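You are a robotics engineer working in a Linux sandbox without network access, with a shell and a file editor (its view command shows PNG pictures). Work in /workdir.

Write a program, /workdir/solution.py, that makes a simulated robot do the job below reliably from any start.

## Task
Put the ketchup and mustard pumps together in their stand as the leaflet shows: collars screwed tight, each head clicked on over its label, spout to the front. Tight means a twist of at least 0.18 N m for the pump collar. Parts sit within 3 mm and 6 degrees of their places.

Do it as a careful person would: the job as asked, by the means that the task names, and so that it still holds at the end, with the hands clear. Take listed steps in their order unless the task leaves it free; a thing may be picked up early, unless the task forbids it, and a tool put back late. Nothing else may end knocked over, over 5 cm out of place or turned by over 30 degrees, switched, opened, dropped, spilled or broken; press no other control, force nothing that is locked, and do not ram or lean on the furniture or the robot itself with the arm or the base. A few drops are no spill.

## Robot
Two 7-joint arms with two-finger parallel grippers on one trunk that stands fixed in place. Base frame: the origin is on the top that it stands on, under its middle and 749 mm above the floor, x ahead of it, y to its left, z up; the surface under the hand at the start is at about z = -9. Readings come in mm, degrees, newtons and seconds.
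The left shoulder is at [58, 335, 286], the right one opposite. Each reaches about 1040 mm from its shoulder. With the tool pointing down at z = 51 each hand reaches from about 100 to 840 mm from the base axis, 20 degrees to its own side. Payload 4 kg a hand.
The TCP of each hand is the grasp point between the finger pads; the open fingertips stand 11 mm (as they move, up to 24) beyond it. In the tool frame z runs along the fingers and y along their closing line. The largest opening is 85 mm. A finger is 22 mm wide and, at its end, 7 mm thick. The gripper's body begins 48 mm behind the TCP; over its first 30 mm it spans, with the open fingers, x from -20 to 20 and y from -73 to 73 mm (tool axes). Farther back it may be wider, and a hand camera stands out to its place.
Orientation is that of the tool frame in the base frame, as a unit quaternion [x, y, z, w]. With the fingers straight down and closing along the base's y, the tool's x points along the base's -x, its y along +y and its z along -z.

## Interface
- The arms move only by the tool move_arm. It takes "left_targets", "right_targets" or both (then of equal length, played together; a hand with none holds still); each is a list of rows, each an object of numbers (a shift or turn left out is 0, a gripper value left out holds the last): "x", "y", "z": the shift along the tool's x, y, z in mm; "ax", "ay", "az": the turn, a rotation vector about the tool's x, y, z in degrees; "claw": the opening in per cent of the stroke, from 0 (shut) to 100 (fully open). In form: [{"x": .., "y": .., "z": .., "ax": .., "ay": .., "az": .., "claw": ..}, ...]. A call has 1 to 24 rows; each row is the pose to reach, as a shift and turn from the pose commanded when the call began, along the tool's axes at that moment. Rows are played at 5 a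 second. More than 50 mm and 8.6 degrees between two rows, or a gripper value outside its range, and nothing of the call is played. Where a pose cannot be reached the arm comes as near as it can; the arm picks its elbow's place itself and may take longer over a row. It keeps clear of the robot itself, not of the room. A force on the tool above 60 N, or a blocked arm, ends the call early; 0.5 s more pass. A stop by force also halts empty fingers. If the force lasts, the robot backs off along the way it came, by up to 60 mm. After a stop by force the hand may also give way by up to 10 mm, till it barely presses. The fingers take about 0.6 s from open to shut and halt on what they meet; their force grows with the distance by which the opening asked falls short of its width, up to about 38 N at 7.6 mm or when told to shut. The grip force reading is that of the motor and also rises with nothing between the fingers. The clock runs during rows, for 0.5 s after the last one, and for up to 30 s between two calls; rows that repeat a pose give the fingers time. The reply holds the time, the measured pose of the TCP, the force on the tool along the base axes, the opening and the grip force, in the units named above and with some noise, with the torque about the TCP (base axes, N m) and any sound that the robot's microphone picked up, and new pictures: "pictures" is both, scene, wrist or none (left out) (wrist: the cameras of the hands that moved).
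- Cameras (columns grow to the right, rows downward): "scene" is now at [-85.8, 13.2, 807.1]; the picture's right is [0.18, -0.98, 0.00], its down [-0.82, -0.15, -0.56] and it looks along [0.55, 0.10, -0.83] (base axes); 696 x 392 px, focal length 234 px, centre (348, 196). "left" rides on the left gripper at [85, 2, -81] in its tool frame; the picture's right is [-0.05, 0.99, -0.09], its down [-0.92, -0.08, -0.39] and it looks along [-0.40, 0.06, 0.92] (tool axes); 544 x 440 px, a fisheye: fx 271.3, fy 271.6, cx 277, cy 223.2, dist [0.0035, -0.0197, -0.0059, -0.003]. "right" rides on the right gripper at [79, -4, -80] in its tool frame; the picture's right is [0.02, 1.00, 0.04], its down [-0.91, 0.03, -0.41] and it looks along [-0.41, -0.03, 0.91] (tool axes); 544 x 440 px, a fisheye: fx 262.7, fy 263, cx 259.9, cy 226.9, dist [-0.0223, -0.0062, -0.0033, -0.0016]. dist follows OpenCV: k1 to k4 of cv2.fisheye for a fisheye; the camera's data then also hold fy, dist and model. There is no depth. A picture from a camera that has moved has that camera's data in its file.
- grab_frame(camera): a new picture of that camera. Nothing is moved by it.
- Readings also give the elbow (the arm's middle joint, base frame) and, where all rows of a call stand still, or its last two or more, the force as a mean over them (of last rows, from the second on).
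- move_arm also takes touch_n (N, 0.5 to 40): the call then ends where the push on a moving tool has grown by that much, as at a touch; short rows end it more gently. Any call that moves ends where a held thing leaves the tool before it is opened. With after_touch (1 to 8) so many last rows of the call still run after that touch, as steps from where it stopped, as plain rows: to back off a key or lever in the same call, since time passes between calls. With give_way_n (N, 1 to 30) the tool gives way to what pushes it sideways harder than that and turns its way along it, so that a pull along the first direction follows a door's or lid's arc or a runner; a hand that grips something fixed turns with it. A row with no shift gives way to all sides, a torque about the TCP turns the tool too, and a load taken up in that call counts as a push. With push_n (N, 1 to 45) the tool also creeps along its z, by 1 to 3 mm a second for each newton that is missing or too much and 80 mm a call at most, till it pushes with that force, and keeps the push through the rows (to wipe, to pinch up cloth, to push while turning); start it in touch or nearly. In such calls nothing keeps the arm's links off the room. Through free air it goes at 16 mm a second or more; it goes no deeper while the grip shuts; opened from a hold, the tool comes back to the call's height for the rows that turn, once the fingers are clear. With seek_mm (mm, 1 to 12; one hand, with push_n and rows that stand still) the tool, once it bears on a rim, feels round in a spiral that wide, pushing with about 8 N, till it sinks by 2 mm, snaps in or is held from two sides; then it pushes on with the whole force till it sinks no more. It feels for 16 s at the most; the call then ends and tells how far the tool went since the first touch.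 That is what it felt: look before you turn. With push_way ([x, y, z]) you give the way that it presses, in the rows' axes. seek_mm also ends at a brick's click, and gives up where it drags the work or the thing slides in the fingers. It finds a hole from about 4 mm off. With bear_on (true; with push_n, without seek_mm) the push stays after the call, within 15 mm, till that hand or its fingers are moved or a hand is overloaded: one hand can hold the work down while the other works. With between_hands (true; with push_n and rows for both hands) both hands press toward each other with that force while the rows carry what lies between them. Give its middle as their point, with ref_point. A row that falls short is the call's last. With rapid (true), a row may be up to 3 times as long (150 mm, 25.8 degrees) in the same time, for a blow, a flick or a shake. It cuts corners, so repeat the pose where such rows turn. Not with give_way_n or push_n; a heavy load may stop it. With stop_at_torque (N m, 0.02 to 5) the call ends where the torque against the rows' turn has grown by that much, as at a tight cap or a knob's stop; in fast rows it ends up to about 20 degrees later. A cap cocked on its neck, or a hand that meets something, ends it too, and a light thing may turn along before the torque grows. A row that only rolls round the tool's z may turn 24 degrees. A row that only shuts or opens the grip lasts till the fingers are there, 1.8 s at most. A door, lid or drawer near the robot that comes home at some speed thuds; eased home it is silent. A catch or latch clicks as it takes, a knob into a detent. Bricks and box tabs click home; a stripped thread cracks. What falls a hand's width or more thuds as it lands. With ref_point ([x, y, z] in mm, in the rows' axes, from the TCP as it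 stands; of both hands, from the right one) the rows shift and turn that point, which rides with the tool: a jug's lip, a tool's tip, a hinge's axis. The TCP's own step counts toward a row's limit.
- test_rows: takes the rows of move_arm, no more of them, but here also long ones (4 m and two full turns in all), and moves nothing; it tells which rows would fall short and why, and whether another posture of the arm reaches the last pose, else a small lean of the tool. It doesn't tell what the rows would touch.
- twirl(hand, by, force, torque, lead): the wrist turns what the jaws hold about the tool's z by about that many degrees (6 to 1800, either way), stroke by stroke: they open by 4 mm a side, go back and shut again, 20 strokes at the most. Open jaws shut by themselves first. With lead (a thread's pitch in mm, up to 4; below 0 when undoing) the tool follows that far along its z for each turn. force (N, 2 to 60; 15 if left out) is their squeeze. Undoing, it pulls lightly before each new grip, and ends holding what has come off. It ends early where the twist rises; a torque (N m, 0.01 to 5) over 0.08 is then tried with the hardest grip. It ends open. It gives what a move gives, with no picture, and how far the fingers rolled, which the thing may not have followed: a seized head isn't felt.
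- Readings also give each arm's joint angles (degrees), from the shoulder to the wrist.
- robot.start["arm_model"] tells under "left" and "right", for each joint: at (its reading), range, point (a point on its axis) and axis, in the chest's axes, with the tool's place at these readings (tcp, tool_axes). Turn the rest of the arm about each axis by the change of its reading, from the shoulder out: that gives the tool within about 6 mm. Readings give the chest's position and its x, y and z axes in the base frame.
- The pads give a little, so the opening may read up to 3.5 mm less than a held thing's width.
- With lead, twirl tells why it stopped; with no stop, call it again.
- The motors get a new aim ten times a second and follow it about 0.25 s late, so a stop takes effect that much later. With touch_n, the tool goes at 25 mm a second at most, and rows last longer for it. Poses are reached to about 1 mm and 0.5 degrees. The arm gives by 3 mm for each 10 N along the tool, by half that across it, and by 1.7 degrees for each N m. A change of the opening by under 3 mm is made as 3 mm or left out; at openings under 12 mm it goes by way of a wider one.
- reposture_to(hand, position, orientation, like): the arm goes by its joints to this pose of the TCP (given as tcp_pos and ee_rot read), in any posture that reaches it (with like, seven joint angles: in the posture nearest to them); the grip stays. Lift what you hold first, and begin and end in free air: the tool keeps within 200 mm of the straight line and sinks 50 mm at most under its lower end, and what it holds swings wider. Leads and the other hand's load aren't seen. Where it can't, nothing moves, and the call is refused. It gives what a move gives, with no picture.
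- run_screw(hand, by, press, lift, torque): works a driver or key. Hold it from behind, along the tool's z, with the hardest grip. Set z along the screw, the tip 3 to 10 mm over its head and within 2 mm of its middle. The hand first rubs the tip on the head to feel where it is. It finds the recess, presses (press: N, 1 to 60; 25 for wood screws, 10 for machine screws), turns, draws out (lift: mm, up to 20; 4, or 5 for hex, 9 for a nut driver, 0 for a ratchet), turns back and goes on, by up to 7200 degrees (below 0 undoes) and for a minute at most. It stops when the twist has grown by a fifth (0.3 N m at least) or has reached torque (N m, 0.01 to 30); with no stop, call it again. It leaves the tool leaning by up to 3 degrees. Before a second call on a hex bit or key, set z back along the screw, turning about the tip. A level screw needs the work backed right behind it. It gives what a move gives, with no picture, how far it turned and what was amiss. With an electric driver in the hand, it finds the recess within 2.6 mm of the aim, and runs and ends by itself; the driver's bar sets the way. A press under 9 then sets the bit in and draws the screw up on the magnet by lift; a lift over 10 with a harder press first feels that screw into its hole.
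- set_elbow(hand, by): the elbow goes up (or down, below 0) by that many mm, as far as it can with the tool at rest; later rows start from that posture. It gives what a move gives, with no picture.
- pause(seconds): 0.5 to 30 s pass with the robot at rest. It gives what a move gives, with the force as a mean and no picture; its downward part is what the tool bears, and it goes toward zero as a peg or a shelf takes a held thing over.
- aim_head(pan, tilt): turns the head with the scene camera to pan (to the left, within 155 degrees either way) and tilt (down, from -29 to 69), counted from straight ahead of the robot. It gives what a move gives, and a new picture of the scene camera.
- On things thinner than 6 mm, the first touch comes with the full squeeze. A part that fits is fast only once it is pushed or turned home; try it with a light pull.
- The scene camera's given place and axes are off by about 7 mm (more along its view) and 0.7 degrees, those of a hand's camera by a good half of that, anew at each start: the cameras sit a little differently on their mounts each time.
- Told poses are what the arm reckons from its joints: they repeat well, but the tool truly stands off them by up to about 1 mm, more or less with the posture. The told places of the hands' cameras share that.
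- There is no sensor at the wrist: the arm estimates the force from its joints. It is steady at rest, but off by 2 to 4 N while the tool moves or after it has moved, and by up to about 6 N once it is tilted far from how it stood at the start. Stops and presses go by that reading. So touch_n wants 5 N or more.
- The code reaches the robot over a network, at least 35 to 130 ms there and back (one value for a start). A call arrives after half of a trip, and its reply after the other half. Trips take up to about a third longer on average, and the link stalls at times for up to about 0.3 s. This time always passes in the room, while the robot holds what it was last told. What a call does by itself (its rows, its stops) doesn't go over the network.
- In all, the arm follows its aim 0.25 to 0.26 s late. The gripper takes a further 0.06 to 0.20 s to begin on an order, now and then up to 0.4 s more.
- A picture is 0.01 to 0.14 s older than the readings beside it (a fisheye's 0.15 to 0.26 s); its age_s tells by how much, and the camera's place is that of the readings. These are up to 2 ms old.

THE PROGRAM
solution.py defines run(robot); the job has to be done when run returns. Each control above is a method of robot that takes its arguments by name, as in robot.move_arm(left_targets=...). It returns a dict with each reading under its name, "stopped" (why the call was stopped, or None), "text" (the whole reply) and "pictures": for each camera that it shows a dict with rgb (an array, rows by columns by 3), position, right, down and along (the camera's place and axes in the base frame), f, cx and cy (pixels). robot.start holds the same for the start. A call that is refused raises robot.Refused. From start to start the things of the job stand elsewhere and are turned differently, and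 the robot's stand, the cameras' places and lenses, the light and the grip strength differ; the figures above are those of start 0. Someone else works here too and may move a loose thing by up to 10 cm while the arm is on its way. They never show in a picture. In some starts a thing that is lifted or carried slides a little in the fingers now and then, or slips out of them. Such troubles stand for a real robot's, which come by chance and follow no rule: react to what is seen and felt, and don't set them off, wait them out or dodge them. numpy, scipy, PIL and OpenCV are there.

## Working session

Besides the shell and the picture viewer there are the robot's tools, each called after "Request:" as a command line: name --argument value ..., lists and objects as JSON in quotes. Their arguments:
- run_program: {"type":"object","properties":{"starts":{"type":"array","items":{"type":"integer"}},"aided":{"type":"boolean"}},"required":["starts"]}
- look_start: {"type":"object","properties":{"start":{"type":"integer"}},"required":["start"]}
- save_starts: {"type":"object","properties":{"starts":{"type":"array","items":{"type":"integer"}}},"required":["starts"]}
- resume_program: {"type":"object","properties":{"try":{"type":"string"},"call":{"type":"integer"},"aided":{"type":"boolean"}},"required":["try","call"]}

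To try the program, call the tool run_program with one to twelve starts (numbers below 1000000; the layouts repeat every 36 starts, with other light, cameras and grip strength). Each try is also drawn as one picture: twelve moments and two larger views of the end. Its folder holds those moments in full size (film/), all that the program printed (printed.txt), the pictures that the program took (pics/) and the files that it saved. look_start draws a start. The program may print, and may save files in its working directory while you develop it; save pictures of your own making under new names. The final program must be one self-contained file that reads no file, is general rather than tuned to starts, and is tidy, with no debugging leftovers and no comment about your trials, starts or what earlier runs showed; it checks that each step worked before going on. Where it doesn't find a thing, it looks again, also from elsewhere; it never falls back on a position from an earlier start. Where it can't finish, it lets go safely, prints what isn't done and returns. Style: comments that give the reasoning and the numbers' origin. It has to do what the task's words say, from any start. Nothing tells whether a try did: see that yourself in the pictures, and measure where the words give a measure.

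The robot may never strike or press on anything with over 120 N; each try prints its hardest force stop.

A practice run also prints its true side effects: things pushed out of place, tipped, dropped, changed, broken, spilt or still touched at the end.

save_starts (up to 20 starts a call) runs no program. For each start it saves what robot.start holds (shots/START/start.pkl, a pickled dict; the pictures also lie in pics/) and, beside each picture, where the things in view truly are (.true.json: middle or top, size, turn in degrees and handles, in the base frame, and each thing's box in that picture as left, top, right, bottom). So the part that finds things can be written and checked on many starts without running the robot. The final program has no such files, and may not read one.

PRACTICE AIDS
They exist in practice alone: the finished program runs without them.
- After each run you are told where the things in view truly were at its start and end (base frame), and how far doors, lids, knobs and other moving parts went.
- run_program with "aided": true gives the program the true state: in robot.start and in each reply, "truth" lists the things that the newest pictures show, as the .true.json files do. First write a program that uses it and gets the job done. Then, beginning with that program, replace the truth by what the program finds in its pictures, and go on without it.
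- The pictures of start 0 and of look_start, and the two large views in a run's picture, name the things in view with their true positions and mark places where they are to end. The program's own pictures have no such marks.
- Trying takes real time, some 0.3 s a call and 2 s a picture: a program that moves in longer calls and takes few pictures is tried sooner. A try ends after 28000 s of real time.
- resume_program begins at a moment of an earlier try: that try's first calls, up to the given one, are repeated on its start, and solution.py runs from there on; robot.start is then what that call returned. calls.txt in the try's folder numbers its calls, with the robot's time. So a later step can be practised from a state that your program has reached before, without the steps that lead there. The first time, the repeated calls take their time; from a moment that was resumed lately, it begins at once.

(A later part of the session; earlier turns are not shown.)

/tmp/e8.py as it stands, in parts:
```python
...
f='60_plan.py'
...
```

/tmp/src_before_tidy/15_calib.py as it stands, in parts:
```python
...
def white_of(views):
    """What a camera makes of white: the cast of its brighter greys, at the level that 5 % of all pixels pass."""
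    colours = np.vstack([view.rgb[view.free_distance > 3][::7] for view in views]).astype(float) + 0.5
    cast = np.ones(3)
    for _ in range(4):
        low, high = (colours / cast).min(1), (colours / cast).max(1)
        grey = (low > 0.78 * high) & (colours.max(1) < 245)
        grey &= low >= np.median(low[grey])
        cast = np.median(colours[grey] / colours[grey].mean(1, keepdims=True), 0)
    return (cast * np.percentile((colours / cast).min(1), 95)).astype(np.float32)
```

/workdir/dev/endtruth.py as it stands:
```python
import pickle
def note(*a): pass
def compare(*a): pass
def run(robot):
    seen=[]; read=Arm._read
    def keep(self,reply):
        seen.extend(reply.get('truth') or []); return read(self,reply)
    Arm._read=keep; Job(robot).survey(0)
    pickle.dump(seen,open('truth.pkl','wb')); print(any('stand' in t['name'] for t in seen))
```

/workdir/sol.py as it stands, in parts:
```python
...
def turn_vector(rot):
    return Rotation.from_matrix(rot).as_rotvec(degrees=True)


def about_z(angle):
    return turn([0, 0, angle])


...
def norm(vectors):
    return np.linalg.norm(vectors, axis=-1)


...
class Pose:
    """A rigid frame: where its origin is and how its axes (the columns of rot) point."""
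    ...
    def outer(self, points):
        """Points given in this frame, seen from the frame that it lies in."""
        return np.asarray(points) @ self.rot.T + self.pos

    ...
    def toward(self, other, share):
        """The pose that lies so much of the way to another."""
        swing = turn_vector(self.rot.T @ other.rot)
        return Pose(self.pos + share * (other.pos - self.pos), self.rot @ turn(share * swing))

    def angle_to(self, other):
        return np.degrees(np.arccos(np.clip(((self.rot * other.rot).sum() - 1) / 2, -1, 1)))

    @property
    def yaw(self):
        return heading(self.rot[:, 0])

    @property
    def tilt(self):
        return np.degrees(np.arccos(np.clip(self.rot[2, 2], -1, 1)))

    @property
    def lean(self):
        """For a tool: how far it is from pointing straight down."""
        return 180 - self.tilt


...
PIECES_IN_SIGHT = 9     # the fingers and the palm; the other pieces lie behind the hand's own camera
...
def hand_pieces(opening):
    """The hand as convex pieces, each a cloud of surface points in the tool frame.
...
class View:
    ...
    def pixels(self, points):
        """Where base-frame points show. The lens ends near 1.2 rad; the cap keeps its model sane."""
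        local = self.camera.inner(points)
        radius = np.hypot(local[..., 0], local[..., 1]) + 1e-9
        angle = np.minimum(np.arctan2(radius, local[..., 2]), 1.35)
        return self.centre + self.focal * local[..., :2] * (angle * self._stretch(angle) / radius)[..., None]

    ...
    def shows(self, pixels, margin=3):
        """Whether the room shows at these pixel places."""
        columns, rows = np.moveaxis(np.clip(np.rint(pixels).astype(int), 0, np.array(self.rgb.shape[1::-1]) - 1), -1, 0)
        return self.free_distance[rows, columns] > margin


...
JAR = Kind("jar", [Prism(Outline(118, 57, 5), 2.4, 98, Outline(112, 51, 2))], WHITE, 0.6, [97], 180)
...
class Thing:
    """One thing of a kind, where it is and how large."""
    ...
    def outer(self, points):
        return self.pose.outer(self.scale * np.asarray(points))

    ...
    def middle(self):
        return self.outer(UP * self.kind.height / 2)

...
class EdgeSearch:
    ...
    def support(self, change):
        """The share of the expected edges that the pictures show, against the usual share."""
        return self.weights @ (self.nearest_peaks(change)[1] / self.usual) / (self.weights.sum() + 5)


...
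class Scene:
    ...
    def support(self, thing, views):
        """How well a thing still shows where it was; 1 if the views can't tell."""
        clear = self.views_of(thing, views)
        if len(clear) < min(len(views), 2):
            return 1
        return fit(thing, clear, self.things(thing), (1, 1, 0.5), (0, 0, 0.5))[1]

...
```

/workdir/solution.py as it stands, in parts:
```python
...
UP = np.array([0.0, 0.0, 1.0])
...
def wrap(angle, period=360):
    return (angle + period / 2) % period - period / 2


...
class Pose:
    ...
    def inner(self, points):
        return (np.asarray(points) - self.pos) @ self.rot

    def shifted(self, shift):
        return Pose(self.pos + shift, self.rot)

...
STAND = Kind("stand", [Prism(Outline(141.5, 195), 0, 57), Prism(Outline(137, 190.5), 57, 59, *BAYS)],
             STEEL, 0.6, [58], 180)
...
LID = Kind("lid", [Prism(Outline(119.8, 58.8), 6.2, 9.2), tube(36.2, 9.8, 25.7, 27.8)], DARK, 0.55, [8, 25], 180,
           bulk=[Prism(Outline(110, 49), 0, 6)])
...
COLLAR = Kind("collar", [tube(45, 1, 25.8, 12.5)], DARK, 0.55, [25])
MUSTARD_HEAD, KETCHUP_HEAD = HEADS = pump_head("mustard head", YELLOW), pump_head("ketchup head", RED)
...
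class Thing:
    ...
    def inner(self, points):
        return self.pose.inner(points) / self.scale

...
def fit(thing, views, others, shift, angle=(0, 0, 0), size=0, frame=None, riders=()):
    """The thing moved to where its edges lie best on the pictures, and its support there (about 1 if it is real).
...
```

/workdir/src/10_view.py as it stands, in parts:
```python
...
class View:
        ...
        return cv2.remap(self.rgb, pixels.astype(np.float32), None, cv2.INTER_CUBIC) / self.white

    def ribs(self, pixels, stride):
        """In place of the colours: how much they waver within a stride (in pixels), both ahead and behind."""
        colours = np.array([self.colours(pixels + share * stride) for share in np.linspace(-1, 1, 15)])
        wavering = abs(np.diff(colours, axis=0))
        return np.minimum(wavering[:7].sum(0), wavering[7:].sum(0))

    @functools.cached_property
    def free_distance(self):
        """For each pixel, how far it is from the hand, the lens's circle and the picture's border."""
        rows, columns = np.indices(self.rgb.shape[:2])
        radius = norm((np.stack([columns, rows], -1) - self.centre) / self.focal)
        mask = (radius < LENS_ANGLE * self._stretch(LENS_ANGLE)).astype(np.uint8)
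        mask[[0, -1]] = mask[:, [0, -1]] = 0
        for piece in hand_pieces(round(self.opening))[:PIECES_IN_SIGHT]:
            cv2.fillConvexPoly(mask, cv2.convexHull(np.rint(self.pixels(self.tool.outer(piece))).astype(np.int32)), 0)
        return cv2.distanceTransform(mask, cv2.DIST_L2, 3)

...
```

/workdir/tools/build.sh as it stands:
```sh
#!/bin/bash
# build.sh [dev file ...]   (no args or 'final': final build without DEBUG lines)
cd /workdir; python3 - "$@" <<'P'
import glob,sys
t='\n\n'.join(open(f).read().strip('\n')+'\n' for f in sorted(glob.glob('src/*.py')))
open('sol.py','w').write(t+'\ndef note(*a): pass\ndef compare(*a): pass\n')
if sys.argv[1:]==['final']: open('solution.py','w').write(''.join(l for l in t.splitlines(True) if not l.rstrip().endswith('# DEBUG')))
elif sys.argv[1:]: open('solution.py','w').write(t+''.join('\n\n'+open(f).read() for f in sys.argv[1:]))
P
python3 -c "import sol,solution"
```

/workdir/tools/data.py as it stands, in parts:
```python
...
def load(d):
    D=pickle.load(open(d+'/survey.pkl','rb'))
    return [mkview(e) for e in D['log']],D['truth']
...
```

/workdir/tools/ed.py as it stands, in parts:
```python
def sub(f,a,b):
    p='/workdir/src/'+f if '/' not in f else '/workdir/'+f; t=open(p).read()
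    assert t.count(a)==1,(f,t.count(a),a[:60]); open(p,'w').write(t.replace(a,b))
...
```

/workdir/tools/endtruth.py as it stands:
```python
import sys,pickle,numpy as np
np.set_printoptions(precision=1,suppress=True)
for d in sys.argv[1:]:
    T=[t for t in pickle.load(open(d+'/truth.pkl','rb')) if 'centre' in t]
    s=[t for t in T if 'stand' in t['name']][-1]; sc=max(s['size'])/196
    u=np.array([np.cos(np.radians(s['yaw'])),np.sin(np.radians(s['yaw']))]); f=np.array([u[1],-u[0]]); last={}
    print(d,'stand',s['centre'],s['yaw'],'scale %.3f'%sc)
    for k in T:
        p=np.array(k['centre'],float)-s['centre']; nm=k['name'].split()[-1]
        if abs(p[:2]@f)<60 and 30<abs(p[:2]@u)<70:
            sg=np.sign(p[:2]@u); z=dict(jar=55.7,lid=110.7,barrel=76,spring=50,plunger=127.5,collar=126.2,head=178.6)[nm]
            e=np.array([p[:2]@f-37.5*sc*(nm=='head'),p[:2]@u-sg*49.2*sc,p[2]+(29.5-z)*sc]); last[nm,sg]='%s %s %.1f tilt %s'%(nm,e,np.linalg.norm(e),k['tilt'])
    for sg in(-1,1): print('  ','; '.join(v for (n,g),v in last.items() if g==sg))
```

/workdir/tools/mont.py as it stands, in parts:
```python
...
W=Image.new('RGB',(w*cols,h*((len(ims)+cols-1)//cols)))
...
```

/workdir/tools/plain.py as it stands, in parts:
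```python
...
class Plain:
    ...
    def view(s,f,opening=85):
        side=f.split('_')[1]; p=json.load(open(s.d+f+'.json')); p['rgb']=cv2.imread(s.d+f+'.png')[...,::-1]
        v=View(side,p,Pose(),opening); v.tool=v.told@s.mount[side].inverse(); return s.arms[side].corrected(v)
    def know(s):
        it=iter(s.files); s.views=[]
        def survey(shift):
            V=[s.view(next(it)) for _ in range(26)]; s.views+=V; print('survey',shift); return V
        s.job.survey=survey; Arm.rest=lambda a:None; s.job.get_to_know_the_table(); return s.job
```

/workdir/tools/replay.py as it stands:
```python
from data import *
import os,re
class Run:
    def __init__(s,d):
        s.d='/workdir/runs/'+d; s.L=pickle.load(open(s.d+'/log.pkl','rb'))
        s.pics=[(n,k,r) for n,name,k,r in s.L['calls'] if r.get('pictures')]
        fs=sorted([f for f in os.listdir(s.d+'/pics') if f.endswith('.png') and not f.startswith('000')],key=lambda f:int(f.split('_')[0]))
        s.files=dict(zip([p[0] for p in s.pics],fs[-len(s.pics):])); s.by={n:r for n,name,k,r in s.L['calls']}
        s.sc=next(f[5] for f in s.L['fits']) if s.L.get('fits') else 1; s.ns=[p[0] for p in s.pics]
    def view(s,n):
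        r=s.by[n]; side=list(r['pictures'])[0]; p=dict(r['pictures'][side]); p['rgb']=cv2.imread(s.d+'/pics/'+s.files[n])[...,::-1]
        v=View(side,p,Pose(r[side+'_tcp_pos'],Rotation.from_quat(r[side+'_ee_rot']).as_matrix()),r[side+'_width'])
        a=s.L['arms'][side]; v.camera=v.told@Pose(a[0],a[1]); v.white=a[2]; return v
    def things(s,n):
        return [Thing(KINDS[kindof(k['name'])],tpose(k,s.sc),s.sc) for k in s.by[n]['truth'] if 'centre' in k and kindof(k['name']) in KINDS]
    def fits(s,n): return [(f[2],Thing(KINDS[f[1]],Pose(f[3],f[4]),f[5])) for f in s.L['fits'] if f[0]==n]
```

```bash
cd /workdir && cat > tools/whitedata.py <<'EOF'
import sys; sys.path.insert(0,'/workdir/tools')
from replay import *
import plain
from multiprocessing import Pool
cv2.setNumThreads(1)
RIM=np.array([(x,y,98) for x in np.linspace(-50,50,21) for y in(-27,27)]+[(x,y,98) for y in np.linspace(-20,20,9) for x in(-57.5,57.5)],float)
def pack(name,V,jars):
    out=[]
    for side in('left','right'):
        own=[v for v in V if v.side==side]; ref=[]; hand=[]
        for v in own:
            for j in jars:
                if norm(v.camera.pos-j.middle)<420:
                    p=v.pixels(j.outer(RIM)); p=np.rint(p[v.shows(p,6)]).astype(int); ref+=list(v.rgb[p[:,1],p[:,0]])
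            m=np.zeros(v.rgb.shape[:2],np.uint8)
            for piece in hand_pieces(round(v.opening))[:PIECES_IN_SIGHT]: cv2.fillConvexPoly(m,cv2.convexHull(np.rint(v.pixels(v.tool.outer(piece))).astype(np.int32)),1)
            hand.append(cv2.blur(v.rgb,(3,3))[cv2.erode(m,np.ones((13,13),np.uint8))>0][::23])
        if len(own)>=10 and len(ref)>50: out.append(dict(name=name+' '+side,ref=np.array(ref),hand=np.vstack(hand),room=np.vstack([v.rgb[v.free_distance>3][::29] for v in own]),
            soft=np.vstack([cv2.blur(v.rgb,(3,3))[v.free_distance>3][::29] for v in own])))
    return out
def one(d):
    try:
        R=Run(d); ns=R.ns[:26]; V=[R.view(n) for n in ns]
        jars=list({tuple(np.round(t.middle/20)):t for n in ns for t in R.things(n) if t.kind is JAR}.values())
        return pack(d,V,jars)
    except Exception as e: return []
ds=list({os.path.dirname(f).split('start')[1]:os.path.basename(os.path.dirname(f)) for f in sorted(glob.glob('runs/*/log.pkl'))}.values())
with Pool(2) as p: D=sum(p.map(one,ds),[])
R=plain.Plain('050_start5874'); C=pickle.load(open('/tmp/cam5874.pkl','rb'))
for k,a in R.arms.items(): a.camera_error=Pose(*C[k][:2])
D+=pack('050_start5874',[R.view(f) for f in R.files[:26]],[Thing(JAR,Pose((466,346,4),about_z(15)),.945),Thing(JAR,Pose((496,-343.5,4),about_z(163)),.945)])
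pickle.dump(D,open('/workdir/white.pkl','wb')); print(len(ds),len(D))
EOF
time python3 tools/whitedata.py
cat > tools/whitetest.py <<'EOF'
import pickle,numpy as np
np.set_printoptions(precision=3,suppress=True,linewidth=200)
D=pickle.load(open('/workdir/white.pkl','rb'))
def hue(c): c=np.asarray(c,float); return np.stack([c[...,0]-c[...,1],c[...,1]-c[...,2]],-1)/c.max(-1,keepdims=True)
def ref(d):
    c=d['ref'].astype(float); ok=c[c.max(1)<250]; ok=ok if len(ok)>30 else c; ok=ok[ok.min(1)>=np.percentile(ok.min(1),30)]; return np.median(ok/ok.mean(1,keepdims=True),0)
def now(d,tol=(.78,)*4,cast=np.ones(3),key='room'):
    colours=d[key].astype(float)+.5
    for t in tol:
        low,high=(colours/cast).min(1),(colours/cast).max(1); grey=(low>t*high)&(colours.max(1)<245); grey&=low>=np.median(low[grey]); cast=np.median(colours[grey]/colours[grey].mean(1,keepdims=True),0)
    return cast
def hand(d):
    c=d['hand'].astype(float)+.5; return np.median(c/c.mean(1,keepdims=True),0)
def report(name,f):
    e=np.array([hue(ref(d)/f(d)) for d in D]); r=np.linalg.norm(e,axis=1); o=np.argsort(-r)[:4]
    print('%-14s'%name,'mean',e.mean(0),'sd',e.std(0),'>.05: %d'%(r>.05).sum(),[(D[i]['name'][9:],round(float(r[i]),3)) for i in o])
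if __name__=='__main__':
    report('none',lambda d:np.ones(3)); report('now',now); report('hand',hand)
    for t in (.85,.9,.93): report('tol%.2f'%t,lambda d:now(d,(t,)*4)); report('hand+%.2f'%t,lambda d:now(d,(t,)*4,hand(d)))
EOF
python3 tools/whitetest.py
```

```text
87 167
none           mean [0.023 0.054] sd [0.041 0.037] >.05: 124 [('93 right', 0.151), ('5874 right', 0.133), ('150 right', 0.133), ('71 left', 0.132)]
now            mean [-0.002 -0.024] sd [0.021 0.021] >.05: 27 [('5874 left', 0.153), ('114 right', 0.095), ('153 left', 0.087), ('67 right', 0.084)]
hand           mean [-0.05  -0.049] sd [0.03  0.031] >.05: 127 [('100 right', 0.159), ('4033 right', 0.151), ('3301 right', 0.147), ('1022 right', 0.14)]
tol0.85        mean [ 0.007 -0.013] sd [0.029 0.037] >.05: 28 [('71 left', 0.183), ('1017 right', 0.162), ('165 right', 0.157), ('113 left', 0.153)]
hand+0.85      mean [ 0.    -0.023] sd [0.018 0.021] >.05: 22 [('114 right', 0.095), ('153 left', 0.086), ('100 right', 0.086), ('100 left', 0.083)]
tol0.90        mean [0.017 0.003] sd [0.034 0.047] >.05: 44 [('165 right', 0.162), ('59 left', 0.158), ('113 left', 0.154), ('71 left', 0.153)]
hand+0.90      mean [ 0.    -0.023] sd [0.018 0.021] >.05: 23 [('114 right', 0.095), ('153 left', 0.087), ('100 right', 0.086), ('100 left', 0.084)]
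tol0.93        mean [0.021 0.017] sd [0.027 0.045] >.05: 61 [('59 left', 0.154), ('3301 right', 0.152), ('165 right', 0.147), ('1095 right', 0.143)]
hand+0.93      mean [-0.003 -0.025] sd [0.023 0.026] >.05: 29 [('109 left', 0.19), ('146 right', 0.15), ('3301 left', 0.134), ('19 right', 0.108)]
real	0m35.981s
user	0m57.473s
sys	0m2.362s
```

```bash
cd /workdir && cat > /tmp/d.py <<'EOF'
import sys; sys.path.insert(0,'/workdir/tools')
from whitetest import *
for d in D: d['r']=ref(d); d['h']=hand(d); d['n']=now(d); d['room']=d['room'][::3]
print('power tol: worst error against the jar, count >.1 | largest change against now (without 5874 left)')
for pw in (.4,.6,.8,1,1.2):
    row=[]
    for t in (.82,.85,.87,.9):
        c=[now(d,(t,)*4,d['h']**pw) for d in D]; r=np.array([np.linalg.norm(hue(d['r']/x)) for d,x in zip(D,c)]); ch=[np.linalg.norm(hue(d['n']/x)) for d,x in zip(D,c) if '5874 left' not in d['name']]
        row.append('%.2f: %.3f %d | %.3f'%(t,r.max(),(r>.1).sum(),max(ch)))
    e=np.array([hue(d['n']/d['h']**pw) for d in D]); print(pw,'   '.join(row),' start off',e.mean(0),e.std(0))
d=D[-2]; print(d['name'],hue(d['r']),hue(d['h']),hue(now(d,(.87,)*4,d['h']**.7)))
EOF
python3 /tmp/d.py; grep -n "free_distance" src/*.py | cut -c1-160; grep -n "LENS_ANGLE =" src/*.py
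```

```text
power tol: worst error against the jar, count >.1 | largest change against now (without 5874 left)
0.4 0.82: 0.095 0 | 0.025   0.85: 0.095 0 | 0.028   0.87: 0.095 0 | 0.028   0.90: 0.095 0 | 0.030  start off [-0.005  0.038] [0.031 0.027]
0.6 0.82: 0.095 0 | 0.025   0.85: 0.095 0 | 0.028   0.87: 0.095 0 | 0.028   0.90: 0.095 0 | 0.029  start off [-0.02   0.017] [0.023 0.021]
0.8 0.82: 0.156 1 | 0.024   0.85: 0.095 0 | 0.028   0.87: 0.095 0 | 0.028   0.90: 0.095 0 | 0.029  start off [-0.035 -0.004] [0.021 0.02 ]
1 0.82: 0.156 1 | 0.024   0.85: 0.095 0 | 0.028   0.87: 0.095 0 | 0.028   0.90: 0.095 0 | 0.029  start off [-0.049 -0.025] [0.025 0.025]
1.2 0.82: 0.330 8 | 0.296   0.85: 0.310 11 | 0.274   0.87: 0.293 13 | 0.266   0.90: 0.270 23 | 0.239  start off [-0.062 -0.046] [0.033 0.033]
050_start5874 left [0.028 0.012] [0.044 0.063] [-0.002  0.052]
src/10_view.py:50:    def free_distance(self):
src/10_view.py:63:        return self.free_distance[rows, columns] > margin
src/15_calib.py:16:                                            (view.free_distance > 12).astype(np.uint8))
src/15_calib.py:87:    colours = np.vstack([view.rgb[view.free_distance > 3][::7] for view in views]).astype(float) + 0.5
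src/35_find.py:13:    mask = (view.free_distance > 4).astype(np.uint8)
src/10_view.py:3:LENS_ANGLE = 1.0    # rad; the fisheye pictures are black from a little beyond this on
```

```bash
cd /workdir && python3 - <<'EOF'
import sys; sys.path.insert(0,'tools')
from ed import sub
f='src/10_view.py'
if 'hand_mask' not in open(f).read():
    sub(f,'''    @functools.cached_property
    def free_distance(self):''','''    @property
    def hand_mask(self):
        mask = np.zeros(self.rgb.shape[:2], np.uint8)
        for piece in hand_pieces(round(self.opening))[:PIECES_IN_SIGHT]:
            cv2.fillConvexPoly(mask, cv2.convexHull(np.rint(self.pixels(self.tool.outer(piece))).astype(np.int32)), 1)
        return mask

    @functools.cached_property
    def free_distance(self):''')
    sub(f,'''        mask[[0, -1]] = mask[:, [0, -1]] = 0
        for piece in hand_pieces(round(self.opening))[:PIECES_IN_SIGHT]:
            cv2.fillConvexPoly(mask, cv2.convexHull(np.rint(self.pixels(self.tool.outer(piece))).astype(np.int32)), 0)
''','''        mask[[0, -1]] = mask[:, [0, -1]] = mask[self.hand_mask > 0] = 0
''')
    f='src/15_calib.py'
    sub(f,'''    """What a camera makes of white: the cast of its brighter greys, at the level that 5 % of all pixels pass."""
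''','''    """What a camera makes of white: the cast of its brighter greys, at the level that 5 % of all pixels pass.

    Under a cold cast, pale wood would pass for grey. So the black hand, which is in every picture, gives
    the first guess; it counts by a good half only, as it also takes on some of the colour round it.
    """
''')
    sub(f,'''    cast = np.ones(3)
''','''    hand = np.vstack([view.rgb[cv2.erode(view.hand_mask, np.ones((13, 13))) > 0] for view in views]) + 0.5
    cast = np.median(hand / hand.mean(1, keepdims=True), 0) ** 0.6
''')
    sub(f,'low > 0.78 * high','low > 0.87 * high')
EOF
tools/build.sh
cat > /tmp/e.py <<'EOF'
import sys; sys.path.insert(0,'/workdir/tools')
from replay import *
import whitetest as W
from multiprocessing import Pool
def one(i):
    d=W.D[i]; name,side=d['name'].split(); R=Run(name); V=[R.view(n) for n in R.ns[:26]]; V=[v for v in V if v.side==side]
    w=white_of(V); return norm(W.hue(W.ref(d)/w)),norm(W.hue(V[0].white/w)),w.mean()/V[0].white.mean()
with Pool(2) as p: r=np.array(p.map(one,range(len(W.D)-2)))
print('vs jar max %.3f; change max %.3f; level %.2f..%.2f'%(r[:,0].max(),r[:,1].max(),r[:,2].min(),r[:,2].max()))
from plain import *
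R=Plain('050_start5874'); J=R.know(); print([a.white for a in J.arms]); print([(t.kind.name,t.middle.round().tolist(),round(float(J.scene.support(t,R.views)),2)) for t in J.scene.loose])
EOF
python3 /tmp/e.py; Q=runs/050_start6207/pics; python3 tools/mont.py /tmp/m.png 4 0.7 $Q/662_right.png $Q/670_right.png $Q/680_right.png $Q/683_right.png $Q/725_left.png $Q/774_left.png $Q/778_left.png $Q/1006_left.png
```

```text
vs jar max 0.095; change max 0.028; level 0.99..1.02
survey 0
[array([176.1, 176.4, 167.5], dtype=float32), array([204.5, 177.5, 165. ], dtype=float32)]
[('jar', [466.0, 346.0, 50.0], 1.12), ('jar', [496.0, -343.0, 50.0], 1.03), ('lid', [506.0, 242.0, 15.0], 1.02), ('lid', [539.0, -232.0, 16.0], 0.99), ('collar', [667.0, -329.0, 15.0], 1.0), ('collar', [612.0, 328.0, 14.0], 0.97), ('barrel', [558.0, -152.0, 57.0], 1.03), ('barrel', [481.0, 437.0, 56.0], 0.99), ('mustard head', [557.0, 360.0, 21.0], 1.09), ('ketchup head', [588.0, -380.0, 21.0], 1.12), ('plunger', [560.0, 304.0, 49.0], 1.13), ('plunger', [620.0, -298.0, 49.0], 1.01), ('spring', [371.0, 267.0, 27.0], 1.0), ('spring', [407.0, -216.0, 28.0], 0.88)]
```

View /tmp/m.png

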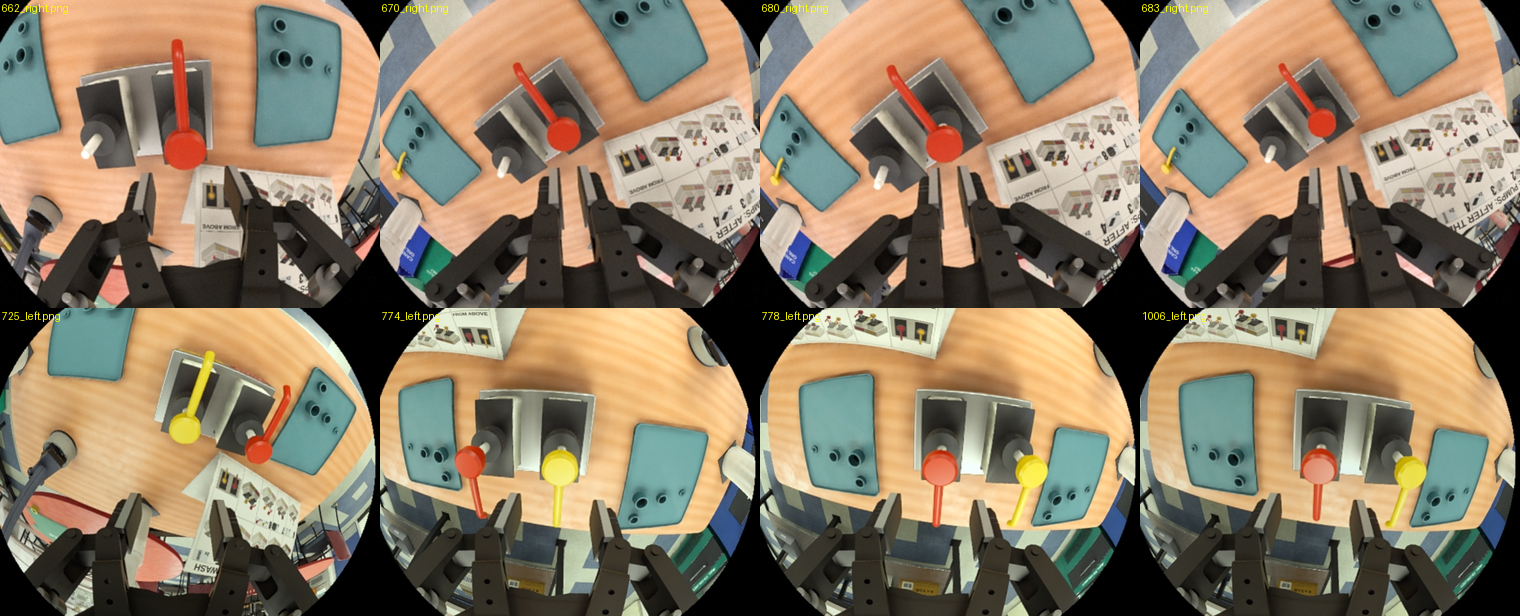

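```bash
cd /workdir && sed -n 690,740p runs/050_start6207/calls.txt | awk '{printf "%s:%s%s ", $1,$2,substr($4,1,1)}'; echo; tools/build.sh dev/endtruth.py
```

```text
690:1045.1t 691:1046.8m 692:1047.6m 693:1047.8t 694:1049.6m 695:1049.7t 696:1051.1m 697:1051.9m 698:1052.8m 699:1053.0t 700:1054.4m 701:1056.5m 702:1057.9m 703:1059.1m 704:1060.5m 705:1060.6t 706:1062.2m 707:1062.4t 708:1063.6m 709:1064.4m 710:1065.3m 711:1065.5t 712:1066.9m 713:1069.0m 714:1070.4m 715:1072.0m 716:1073.2m 717:1073.3t 718:1075.0m 719:1075.1t 720:1076.3m 721:1077.1m 722:1078.0m 723:1078.2t 724:1079.8m 725:1080.7m 726:1081.5m 727:1081.7t 728:1083.2m 729:1085.2m 730:1086.6m 731:1088.4m 732:1089.7m 733:1089.8t 734:1091.4m 735:1091.5t 736:1092.7m 737:1093.5m 738:1094.4m 739:1094.6t 740:1096.0m 
```

Request:
resume_program --try "050_start6207" --call 956 --aided true

```text
start 6207: the program ran to its end; ended at 1439 s after 80 calls; force stops 0; side effects: none; picture: runs/052_start6207/film.png
truly, at the start (base frame, mm): sauce jar middle [655.0, -334.0, 50.0], turned -38.0 degrees; pump lid middle [596.0, -249.0, 14.0], turned -32.0 degrees; pump barrel middle [819.0, -319.0, 57.0], turned -54.0 degrees; pump plunger middle [670.0, -234.0, 49.0], turned 159.0 degrees; sauce jar middle [213.0, 191.0, 50.0], turned -61.0 degrees; pump lid middle [291.0, 137.0, 14.0], turned 119.0 degrees; pump barrel middle [433.0, 182.0, 57.0], turned -153.0 degrees; pump spring middle [474.0, 140.0, 27.0], turned 79.0 degrees; pump plunger middle [308.0, 219.0, 49.0], turned -133.0 degrees; pump collar middle [725.0, -203.0, 14.0], turned -157.0 degrees; ketchup pump head middle [758.0, -256.0, 19.0], turned 135.0 degrees; pump collar middle [376.0, 260.0, 14.0], turned -41.0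 degrees; mustard pump head middle [245.0, 307.0, 13.0], turned 56.0 degrees; sauce pump leaflet middle [418.0, -431.0, 123.0], turned 120.0 degrees; sauce pump stand middle [434.0, -73.0, 27.0], turned 135.0 degrees; mustard pump tray middle [293.0, 211.0, 12.0], turned 138.0 degrees
truly, at the end (base frame, mm): sauce jar middle [468.0, -108.0, 53.0], turned -45.0 degrees; pump lid middle [467.0, -108.0, 107.0], turned -45.0 degrees; pump plunger middle [467.0, -108.0, 123.0], turned 179.0 degrees; sauce jar middle [399.0, -40.0, 53.0], turned -45.0 degrees; pump lid middle [398.0, -40.0, 107.0], turned 135.0 degrees; pump plunger middle [398.0, -39.0, 123.0], turned -148.0 degrees; pump collar middle [467.0, -108.0, 122.0], turned -101.0 degrees; ketchup pump head middle [493.0, -81.0, 170.0], turned 135.0 degrees; pump collar middle [398.0, -40.0, 122.0], turned -161.0 degrees; mustard pump head middle [424.0, -12.0, 173.0], turned 136.0 degrees; sauce pump stand middle [434.0, -73.0, 27.0], turned 135.0 degrees; sauce pump leaflet middle [418.0, -431.0, 123.0], turned 120.0 degrees; ketchup pump tray middle [666.0, -256.0, 12.0], turned 135.0 degrees
True
```

```bash
cd /workdir && python3 tools/endtruth.py $(dirname $(ls runs/*6207/truth.pkl)); cat > /tmp/f.py <<'EOF'
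import sys; sys.path.insert(0,'/workdir/tools')
from plain import *
R=Plain('050_start6207'); J=R.know(); S=J.scene; sc=S.stand.scale
print('stand',S.stand.middle,S.stand.pose.yaw,'scale',sc,'floor',S.floor,[(a.camera_error.pos,turn_vector(a.camera_error.rot)) for a in J.arms])
pickle.dump(({a.side:(a.camera_error.pos,a.camera_error.rot,a.white) for a in J.arms},S.stand.pose.pos,S.stand.pose.rot,sc),open('/tmp/cam6207.pkl','wb'))
EOF
python3 /tmp/f.py; grep -n "def turning" -A6 src/25_things.py; grep -n "def pump_head" -A14 src/25_things.py; cat tools/headbias.py
```

```text
runs/052_start6207 stand [434.0, -73.0, 27.0] 135.0 scale 0.985
   jar [-0.7 -0.3  0.2] 0.8 tilt 0; lid [-1.4  0.4  0. ] 1.5 tilt 0; plunger [-1.4  0.4 -0.5] 1.5 tilt 0; barrel [-1.4  0.4 -0.8] 1.7 tilt 0; spring [-2.1  1.1 -0.2] 2.4 tilt 0; collar [-1.4  0.4 -0.2] 1.5 tilt 0; head [-0.9  1.1 -3.8] 4.1 tilt 8
   barrel [-2.1  0.3 -0.8] 2.3 tilt 0; jar [-1.4 -0.4  0.2] 1.5 tilt 0; lid [-2.1  0.3  0. ] 2.1 tilt 0; plunger [-1.4  1.1 -0.5] 1.8 tilt 1; collar [-2.1  0.3 -0.2] 2.2 tilt 0; head [-0.9  1.8 -0.8] 2.1 tilt 2
survey 0
stand [433.9 -73.5  26.5] 45.17476245122682 scale 0.9796944794429702 floor -2.3997494485732 [(array([7.1, 0.7, 2.8]), array([-0.1, -0.3, -0.6])), (array([-3.9,  1.6, -4.9]), array([ 0.4, -0.4,  0.3]))]
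123:    def turning(self):
124-        """Whether it is free to be turned about x, y and z: what stands level stays so."""
125-        if self.pose.tilt > 3:
126-            return np.array([not self.fallen or self.kind.symmetry > 0, 1, 1], float)
127-        return np.array([0, 0, self.kind.symmetry > 0], float)
128-
129-    @property
25:def pump_head(name, tone):
26-    return Kind(name, [tube(23.5, 0, 12), tube(35, 12, 25.5), tube(31, 25.5, 27.5)], tone, 0.45, [20], 360,
27-                wires=[Wire([(18, 0, 19), (76, 0, 19), (88, 0, 6)], 10)],
28-                bulk=[Prism(Outline(36, 10, at=(33, 0)), 12, 23), Prism(Outline(48, 10, 4, at=(69, 0)), 3, 23)])
29-
30-
31-# Sizes as the hand cameras measure them. One factor for all of them is measured at the stand and the jars.
32-BAYS = [Outline(120, 59.2, 2, at=(0, side * 49.2)) for side in (1, -1)]
33-STAND = Kind("stand", [Prism(Outline(141.5, 195), 0, 57), Prism(Outline(137, 190.5), 57, 59, *BAYS)],
34-             STEEL, 0.6, [58], 180)
35-JAR = Kind("jar", [Prism(Outline(118, 57, 5), 2.4, 98, Outline(112, 51, 2))], WHITE, 0.6, [97], 180)
36-LID = Kind("lid", [Prism(Outline(119.8, 58.8), 6.2, 9.2), tube(36.2, 9.8, 25.7, 27.8)], DARK, 0.55, [8, 25], 180,
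37-           bulk=[Prism(Outline(110, 49), 0, 6)])
38-BARREL = Kind("barrel", [tube(25.5, 1, 108), tube(33, 108, 120, 21.8)], STEEL, 0.4, [119])
39-SPRING = Kind("spring", [tube(17.3, 0.5, 58.5)], COILS, 0.4, [25, 40, 55])
# seen vs true head offset against the stand in the views after press_home
from replay import *
import glob,sys
np.set_printoptions(precision=1,suppress=True,linewidth=200)
R=[]
for d in sorted(sum([glob.glob(f'/workdir/runs/{n}_*') for n in sys.argv[1:]],[])):
    if 'put together' not in open(d+'/printed.txt').read(): continue
    r=Run(d.split('/')[-1]); n=0; ev=[]
    for l in open(d+'/log.txt'):
        if l[0].isdigit(): n=int(l.split()[0])
        elif 'press_home' in l: ev.append(n)
    for n in ev:
        ns=[m for m in r.ns if m>n][:2]; vs=[r.view(m) for m in ns]; T=r.things(ns[1])
        st=next(t for t in T if t.kind is STAND); h=min((t for t in T if t.kind in HEADS),key=lambda t:norm(t.middle-vs[0].tool.pos))
        hf=[t for l,t in r.fits(ns[1]) if t.kind in HEADS][0]
        sf=[Thing(STAND,Pose(f[3],f[4]),f[5]) for f in r.L['fits'] if f[1]=='stand' and f[0]<=n][-1]
        k=next(k for k in r.by[ns[1]]['truth'] if 'centre' in k and h.kind.name.split()[0] in k['name'] and k['name'].endswith('head'))
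        ks=next(k for k in r.by[ns[1]]['truth'] if 'stand' in k['name'] and 'centre' in k)
        F=Pose(ks['centre'],about_z(ks['yaw']-90)); tr=F.inner(k['centre'])[:2]; sg=np.sign(tr[1]); nom=np.array([37.5,sg*49.2])*r.sc; tr=tr-nom
        o=[t for t in T if t is not st]; row=[tr]
        for V in (vs,vs[1:],vs[:1]):
            s2,sp=fit(sf,V,o,(1.2,1.2,0),(0,0,.7)); h2,hp=fit(hf,V,[],(1,1,0),(0,0,1))
            row.append(s2.pose.inner(h2.outer([37.5,0,0]))[:2]-nom)
        row.append(sf.pose.inner(hf.outer([37.5,0,0]))[:2]-nom)
        R.append(row); print(d[-12:],vs[0].side[0],'handyaw %4.0f'%wrap(vs[0].tool.yaw-F.yaw),*row,'%.2f'%sp,flush=True)
R=np.array(R); print('true',R[:,0].mean(0),R[:,0].std(0))
for i in range(1,5): print(i,(R[:,i]-R[:,0]).mean(0),(R[:,i]-R[:,0]).std(0),'seen sd',R[:,i].std(0))
```

Request:
resume_program --try "050_start6207" --call 726 --aided true

```text
start 6207: the program ran to its end; ended at 1184 s after 84 calls; force stops 0; side effects: none; picture: runs/053_start6207/film.png
truly, at the start (base frame, mm): sauce jar middle [655.0, -334.0, 50.0], turned -38.0 degrees; pump lid middle [596.0, -249.0, 14.0], turned -32.0 degrees; pump barrel middle [819.0, -319.0, 57.0], turned -54.0 degrees; pump plunger middle [670.0, -234.0, 49.0], turned 159.0 degrees; sauce jar middle [213.0, 191.0, 50.0], turned -61.0 degrees; pump lid middle [291.0, 137.0, 14.0], turned 119.0 degrees; pump barrel middle [433.0, 182.0, 57.0], turned -153.0 degrees; pump spring middle [474.0, 140.0, 27.0], turned 79.0 degrees; pump plunger middle [308.0, 219.0, 49.0], turned -133.0 degrees; pump collar middle [725.0, -203.0, 14.0], turned -157.0 degrees; ketchup pump head middle [758.0, -256.0, 19.0], turned 135.0 degrees; pump collar middle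 [376.0, 260.0, 14.0], turned -41.0 degrees; mustard pump head middle [245.0, 307.0, 13.0], turned 56.0 degrees; sauce pump leaflet middle [418.0, -431.0, 123.0], turned 120.0 degrees; sauce pump stand middle [434.0, -73.0, 27.0], turned 135.0 degrees; mustard pump tray middle [293.0, 211.0, 12.0], turned 138.0 degrees
truly, at the end (base frame, mm): sauce jar middle [469.0, -107.0, 53.0], turned -44.0 degrees; pump lid middle [469.0, -107.0, 107.0], turned -44.0 degrees; pump plunger middle [469.0, -107.0, 123.0], turned 177.0 degrees; sauce jar middle [399.0, -40.0, 53.0], turned -45.0 degrees; pump lid middle [398.0, -40.0, 107.0], turned 135.0 degrees; pump plunger middle [398.0, -39.0, 123.0], turned -148.0 degrees; pump collar middle [469.0, -107.0, 122.0], turned -100.0 degrees; ketchup pump head middle [496.0, -80.0, 173.0], turned 135.0 degrees; pump collar middle [398.0, -40.0, 122.0], turned -161.0 degrees; mustard pump head middle [425.0, -12.0, 173.0], turned 136.0 degrees; sauce pump stand middle [434.0, -73.0, 27.0], turned 135.0 degrees; sauce pump leaflet middle [418.0, -431.0, 123.0], turned 120.0 degrees; ketchup pump tray middle [666.0, -256.0, 12.0], turned 135.0 degrees
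True
```

```bash
cd /workdir && cp solution_050.py solution.py; python3 tools/endtruth.py $(dirname $(ls runs/*6207/truth.pkl | tail -1)); cat > /tmp/g.py <<'EOF'
import sys; sys.path.insert(0,'/workdir/tools')
from plain import *
R=Plain('050_start6207'); C,p,r,sc=pickle.load(open('/tmp/cam6207.pkl','rb'))
for k,a in R.arms.items(): a.camera_error,a.white=Pose(*C[k][:2]),C[k][2]
st=Thing(STAND,Pose(p,r),sc)
def pumps(st): return [Thing(k,Pose(st.outer((0,s*49.2,z)),st.pose.rot),sc) for s,h in((-1,KETCHUP_HEAD),(1,MUSTARD_HEAD)) for k,z in((JAR,6),(LID,98),(COLLAR,113),(h,165))]
for f in '662_right 665_right 680_right 683_right 741_left 744_left 778_left 790_left 803_left 815_left 827_left 839_left 868_left 892_left 929_left 958_left 982_left 1006_left'.split():
    v=R.view(f,12 if f[:3] in('680','683','741','744') else 48); s2,sp=fit(st,[v],pumps(st),(1.2,1.2,0),(0,0,.7)); P=pumps(s2); h=P[3]
    a,sa=fit(h,[v],[],(2,2,0),(0,0,1)); b,sb=fit(h,[v],[],(2,2,0),(3,4,1),frame=h.pose.shifted(10*UP)); l,sl=fit(P[1],[v],[x for x in P if x is not P[1]],(2,2,0),(0,0,1))
    print(f,'yaw %4.0f'%wrap(v.tool.yaw-s2.pose.yaw),'stand',st.pose.inner(s2.pose.pos)[:2],'lid',P[1].pose.inner(l.pose.pos)[:2],'level',h.pose.inner(a.pose.pos)[:2],'%.2f'%sa,'tilting',h.pose.inner(b.pose.pos)[:2],turn_vector(h.pose.rot.T@b.pose.rot),'%.2f'%sb)
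EOF
python3 /tmp/g.py
```

```text
runs/053_start6207 stand [434.0, -73.0, 27.0] 135.0 scale 0.985
   jar [ 0.7 -0.3  0.2] 0.8 tilt 0; lid [ 0.7 -0.3  0. ] 0.8 tilt 0; plunger [ 0.7 -0.3 -0.5] 0.9 tilt 2; barrel [ 0.  -1.1 -0.8] 1.3 tilt 0; spring [ 0.   0.4 -0.2] 0.4 tilt 0; collar [ 0.7 -0.3 -0.2] 0.8 tilt 0; head [ 2.  -0.3 -0.8] 2.2 tilt 2
   barrel [-1.4  1.1 -0.8] 1.9 tilt 0; jar [-1.4 -0.4  0.2] 1.5 tilt 0; lid [-2.1  0.3  0. ] 2.1 tilt 0; plunger [-1.4  1.1 -0.5] 1.8 tilt 1; collar [-2.1  0.3 -0.2] 2.2 tilt 0; head [-0.2  1.1 -0.8] 1.3 tilt 2
662_right yaw   -0 stand [-0.3  0.6] lid [ 0.2 -1.2] level [ 1.9 -1.2] 0.87 tilting [ 1.  -1.3] [-0.1  3.4 -0.5] 0.89
665_right yaw   -0 stand [-0.2  0.5] lid [ 0.3 -1. ] level [ 1.7 -1. ] 0.90 tilting [ 2.  -1.1] [-0.3 -0.8 -0.4] 0.90
680_right yaw  -31 stand [-0.   0.5] lid [ 0.6 -0.8] level [ 1.7 -1. ] 0.89 tilting [ 0.8 -0.3] [ 2.   3.5 -0.2] 0.92
683_right yaw  -31 stand [-0.1  0.9] lid [ 0.7 -1.1] level [ 2.  -1.5] 0.95 tilting [ 1.9 -1.6] [-0.3 -0.  -0.9] 0.94
741_left yaw -150 stand [-0.1  0.4] lid [ 0.8 -0.9] level [ 3.3 -1.2] 0.98 tilting [ 2.9 -1.4] [-0.4  1.4  0.4] 1.00
744_left yaw -150 stand [0.6 0.5] lid [-0.  -0.9] level [ 2.5 -1. ] 1.00 tilting [ 2.1 -1. ] [ 0.1  1.4 -0.4] 1.01
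778_left yaw  179 stand [-0.2  0.2] lid [ 0.8 -0.5] level [ 3.5 -0.6] 1.00 tilting [ 2.1 -0.7] [-0.4  5.3 -0.4] 1.10
790_left yaw -180 stand [-0.2  0.5] lid [-0.8 -0.2] level [ 1.9 -0.5] 1.01 tilting [ 0.4 -0.8] [-1.   5.9 -0.3] 1.09
803_left yaw  180 stand [-0.3  0.2] lid [-1.  -0.2] level [ 2.  -0.1] 0.97 tilting [ 0.3 -0.3] [-0.7  6.4 -0.3] 1.11
815_left yaw  180 stand [-0.2  0.7] lid [-1.  -0.4] level [ 2.4 -0.1] 1.01 tilting [ 0.6 -0.6] [-1.2  6.6 -0.3] 1.12
827_left yaw -180 stand [-0.4  0.5] lid [-1.1 -0.2] level [ 2.6 -0.1] 0.98 tilting [ 0.6 -0.4] [-0.9  6.9  0.1] 1.10
839_left yaw -180 stand [-0.3  0.3] lid [-1.1 -0.3] level [ 2.7 -0.4] 0.97 tilting [ 1.1 -0.9] [-1.1  4.8  0.2] 1.03
868_left yaw -180 stand [-0.3  0.7] lid [-1.1 -0.2] level [ 3.1 -0.1] 0.95 tilting [ 0.8 -0.5] [-0.7  7.5  0.3] 1.08
892_left yaw  180 stand [-0.3  0.3] lid [-1.  -0.1] level [ 3.  -0.4] 0.84 tilting [ 4.2 -0.8] [-1.4 -3.5 -0. ] 0.87
929_left yaw -180 stand [-0.2  0.5] lid [-1.1 -0.1] level [ 3.1 -0.5] 0.84 tilting [ 4.1 -0.9] [-1.3 -2.5  0.1] 0.87
958_left yaw -180 stand [-0.1  0.5] lid [-1.1 -0.2] level [ 2.9 -0.7] 0.87 tilting [ 4.  -0.9] [-0.4 -2.9 -0.2] 0.89
982_left yaw -180 stand [-0.3  0.6] lid [-1.   0.2] level [ 3.  -0.5] 0.84 tilting [ 4.1 -0.7] [-0.8 -2.7  0.6] 0.86
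1006_left yaw  180 stand [-0.3  0.3] lid [-0.9  0.2] level [ 1.4 -0.4] 0.85 tilting [ 2.8 -1. ] [-1.9 -4.1  0.6] 0.87
```

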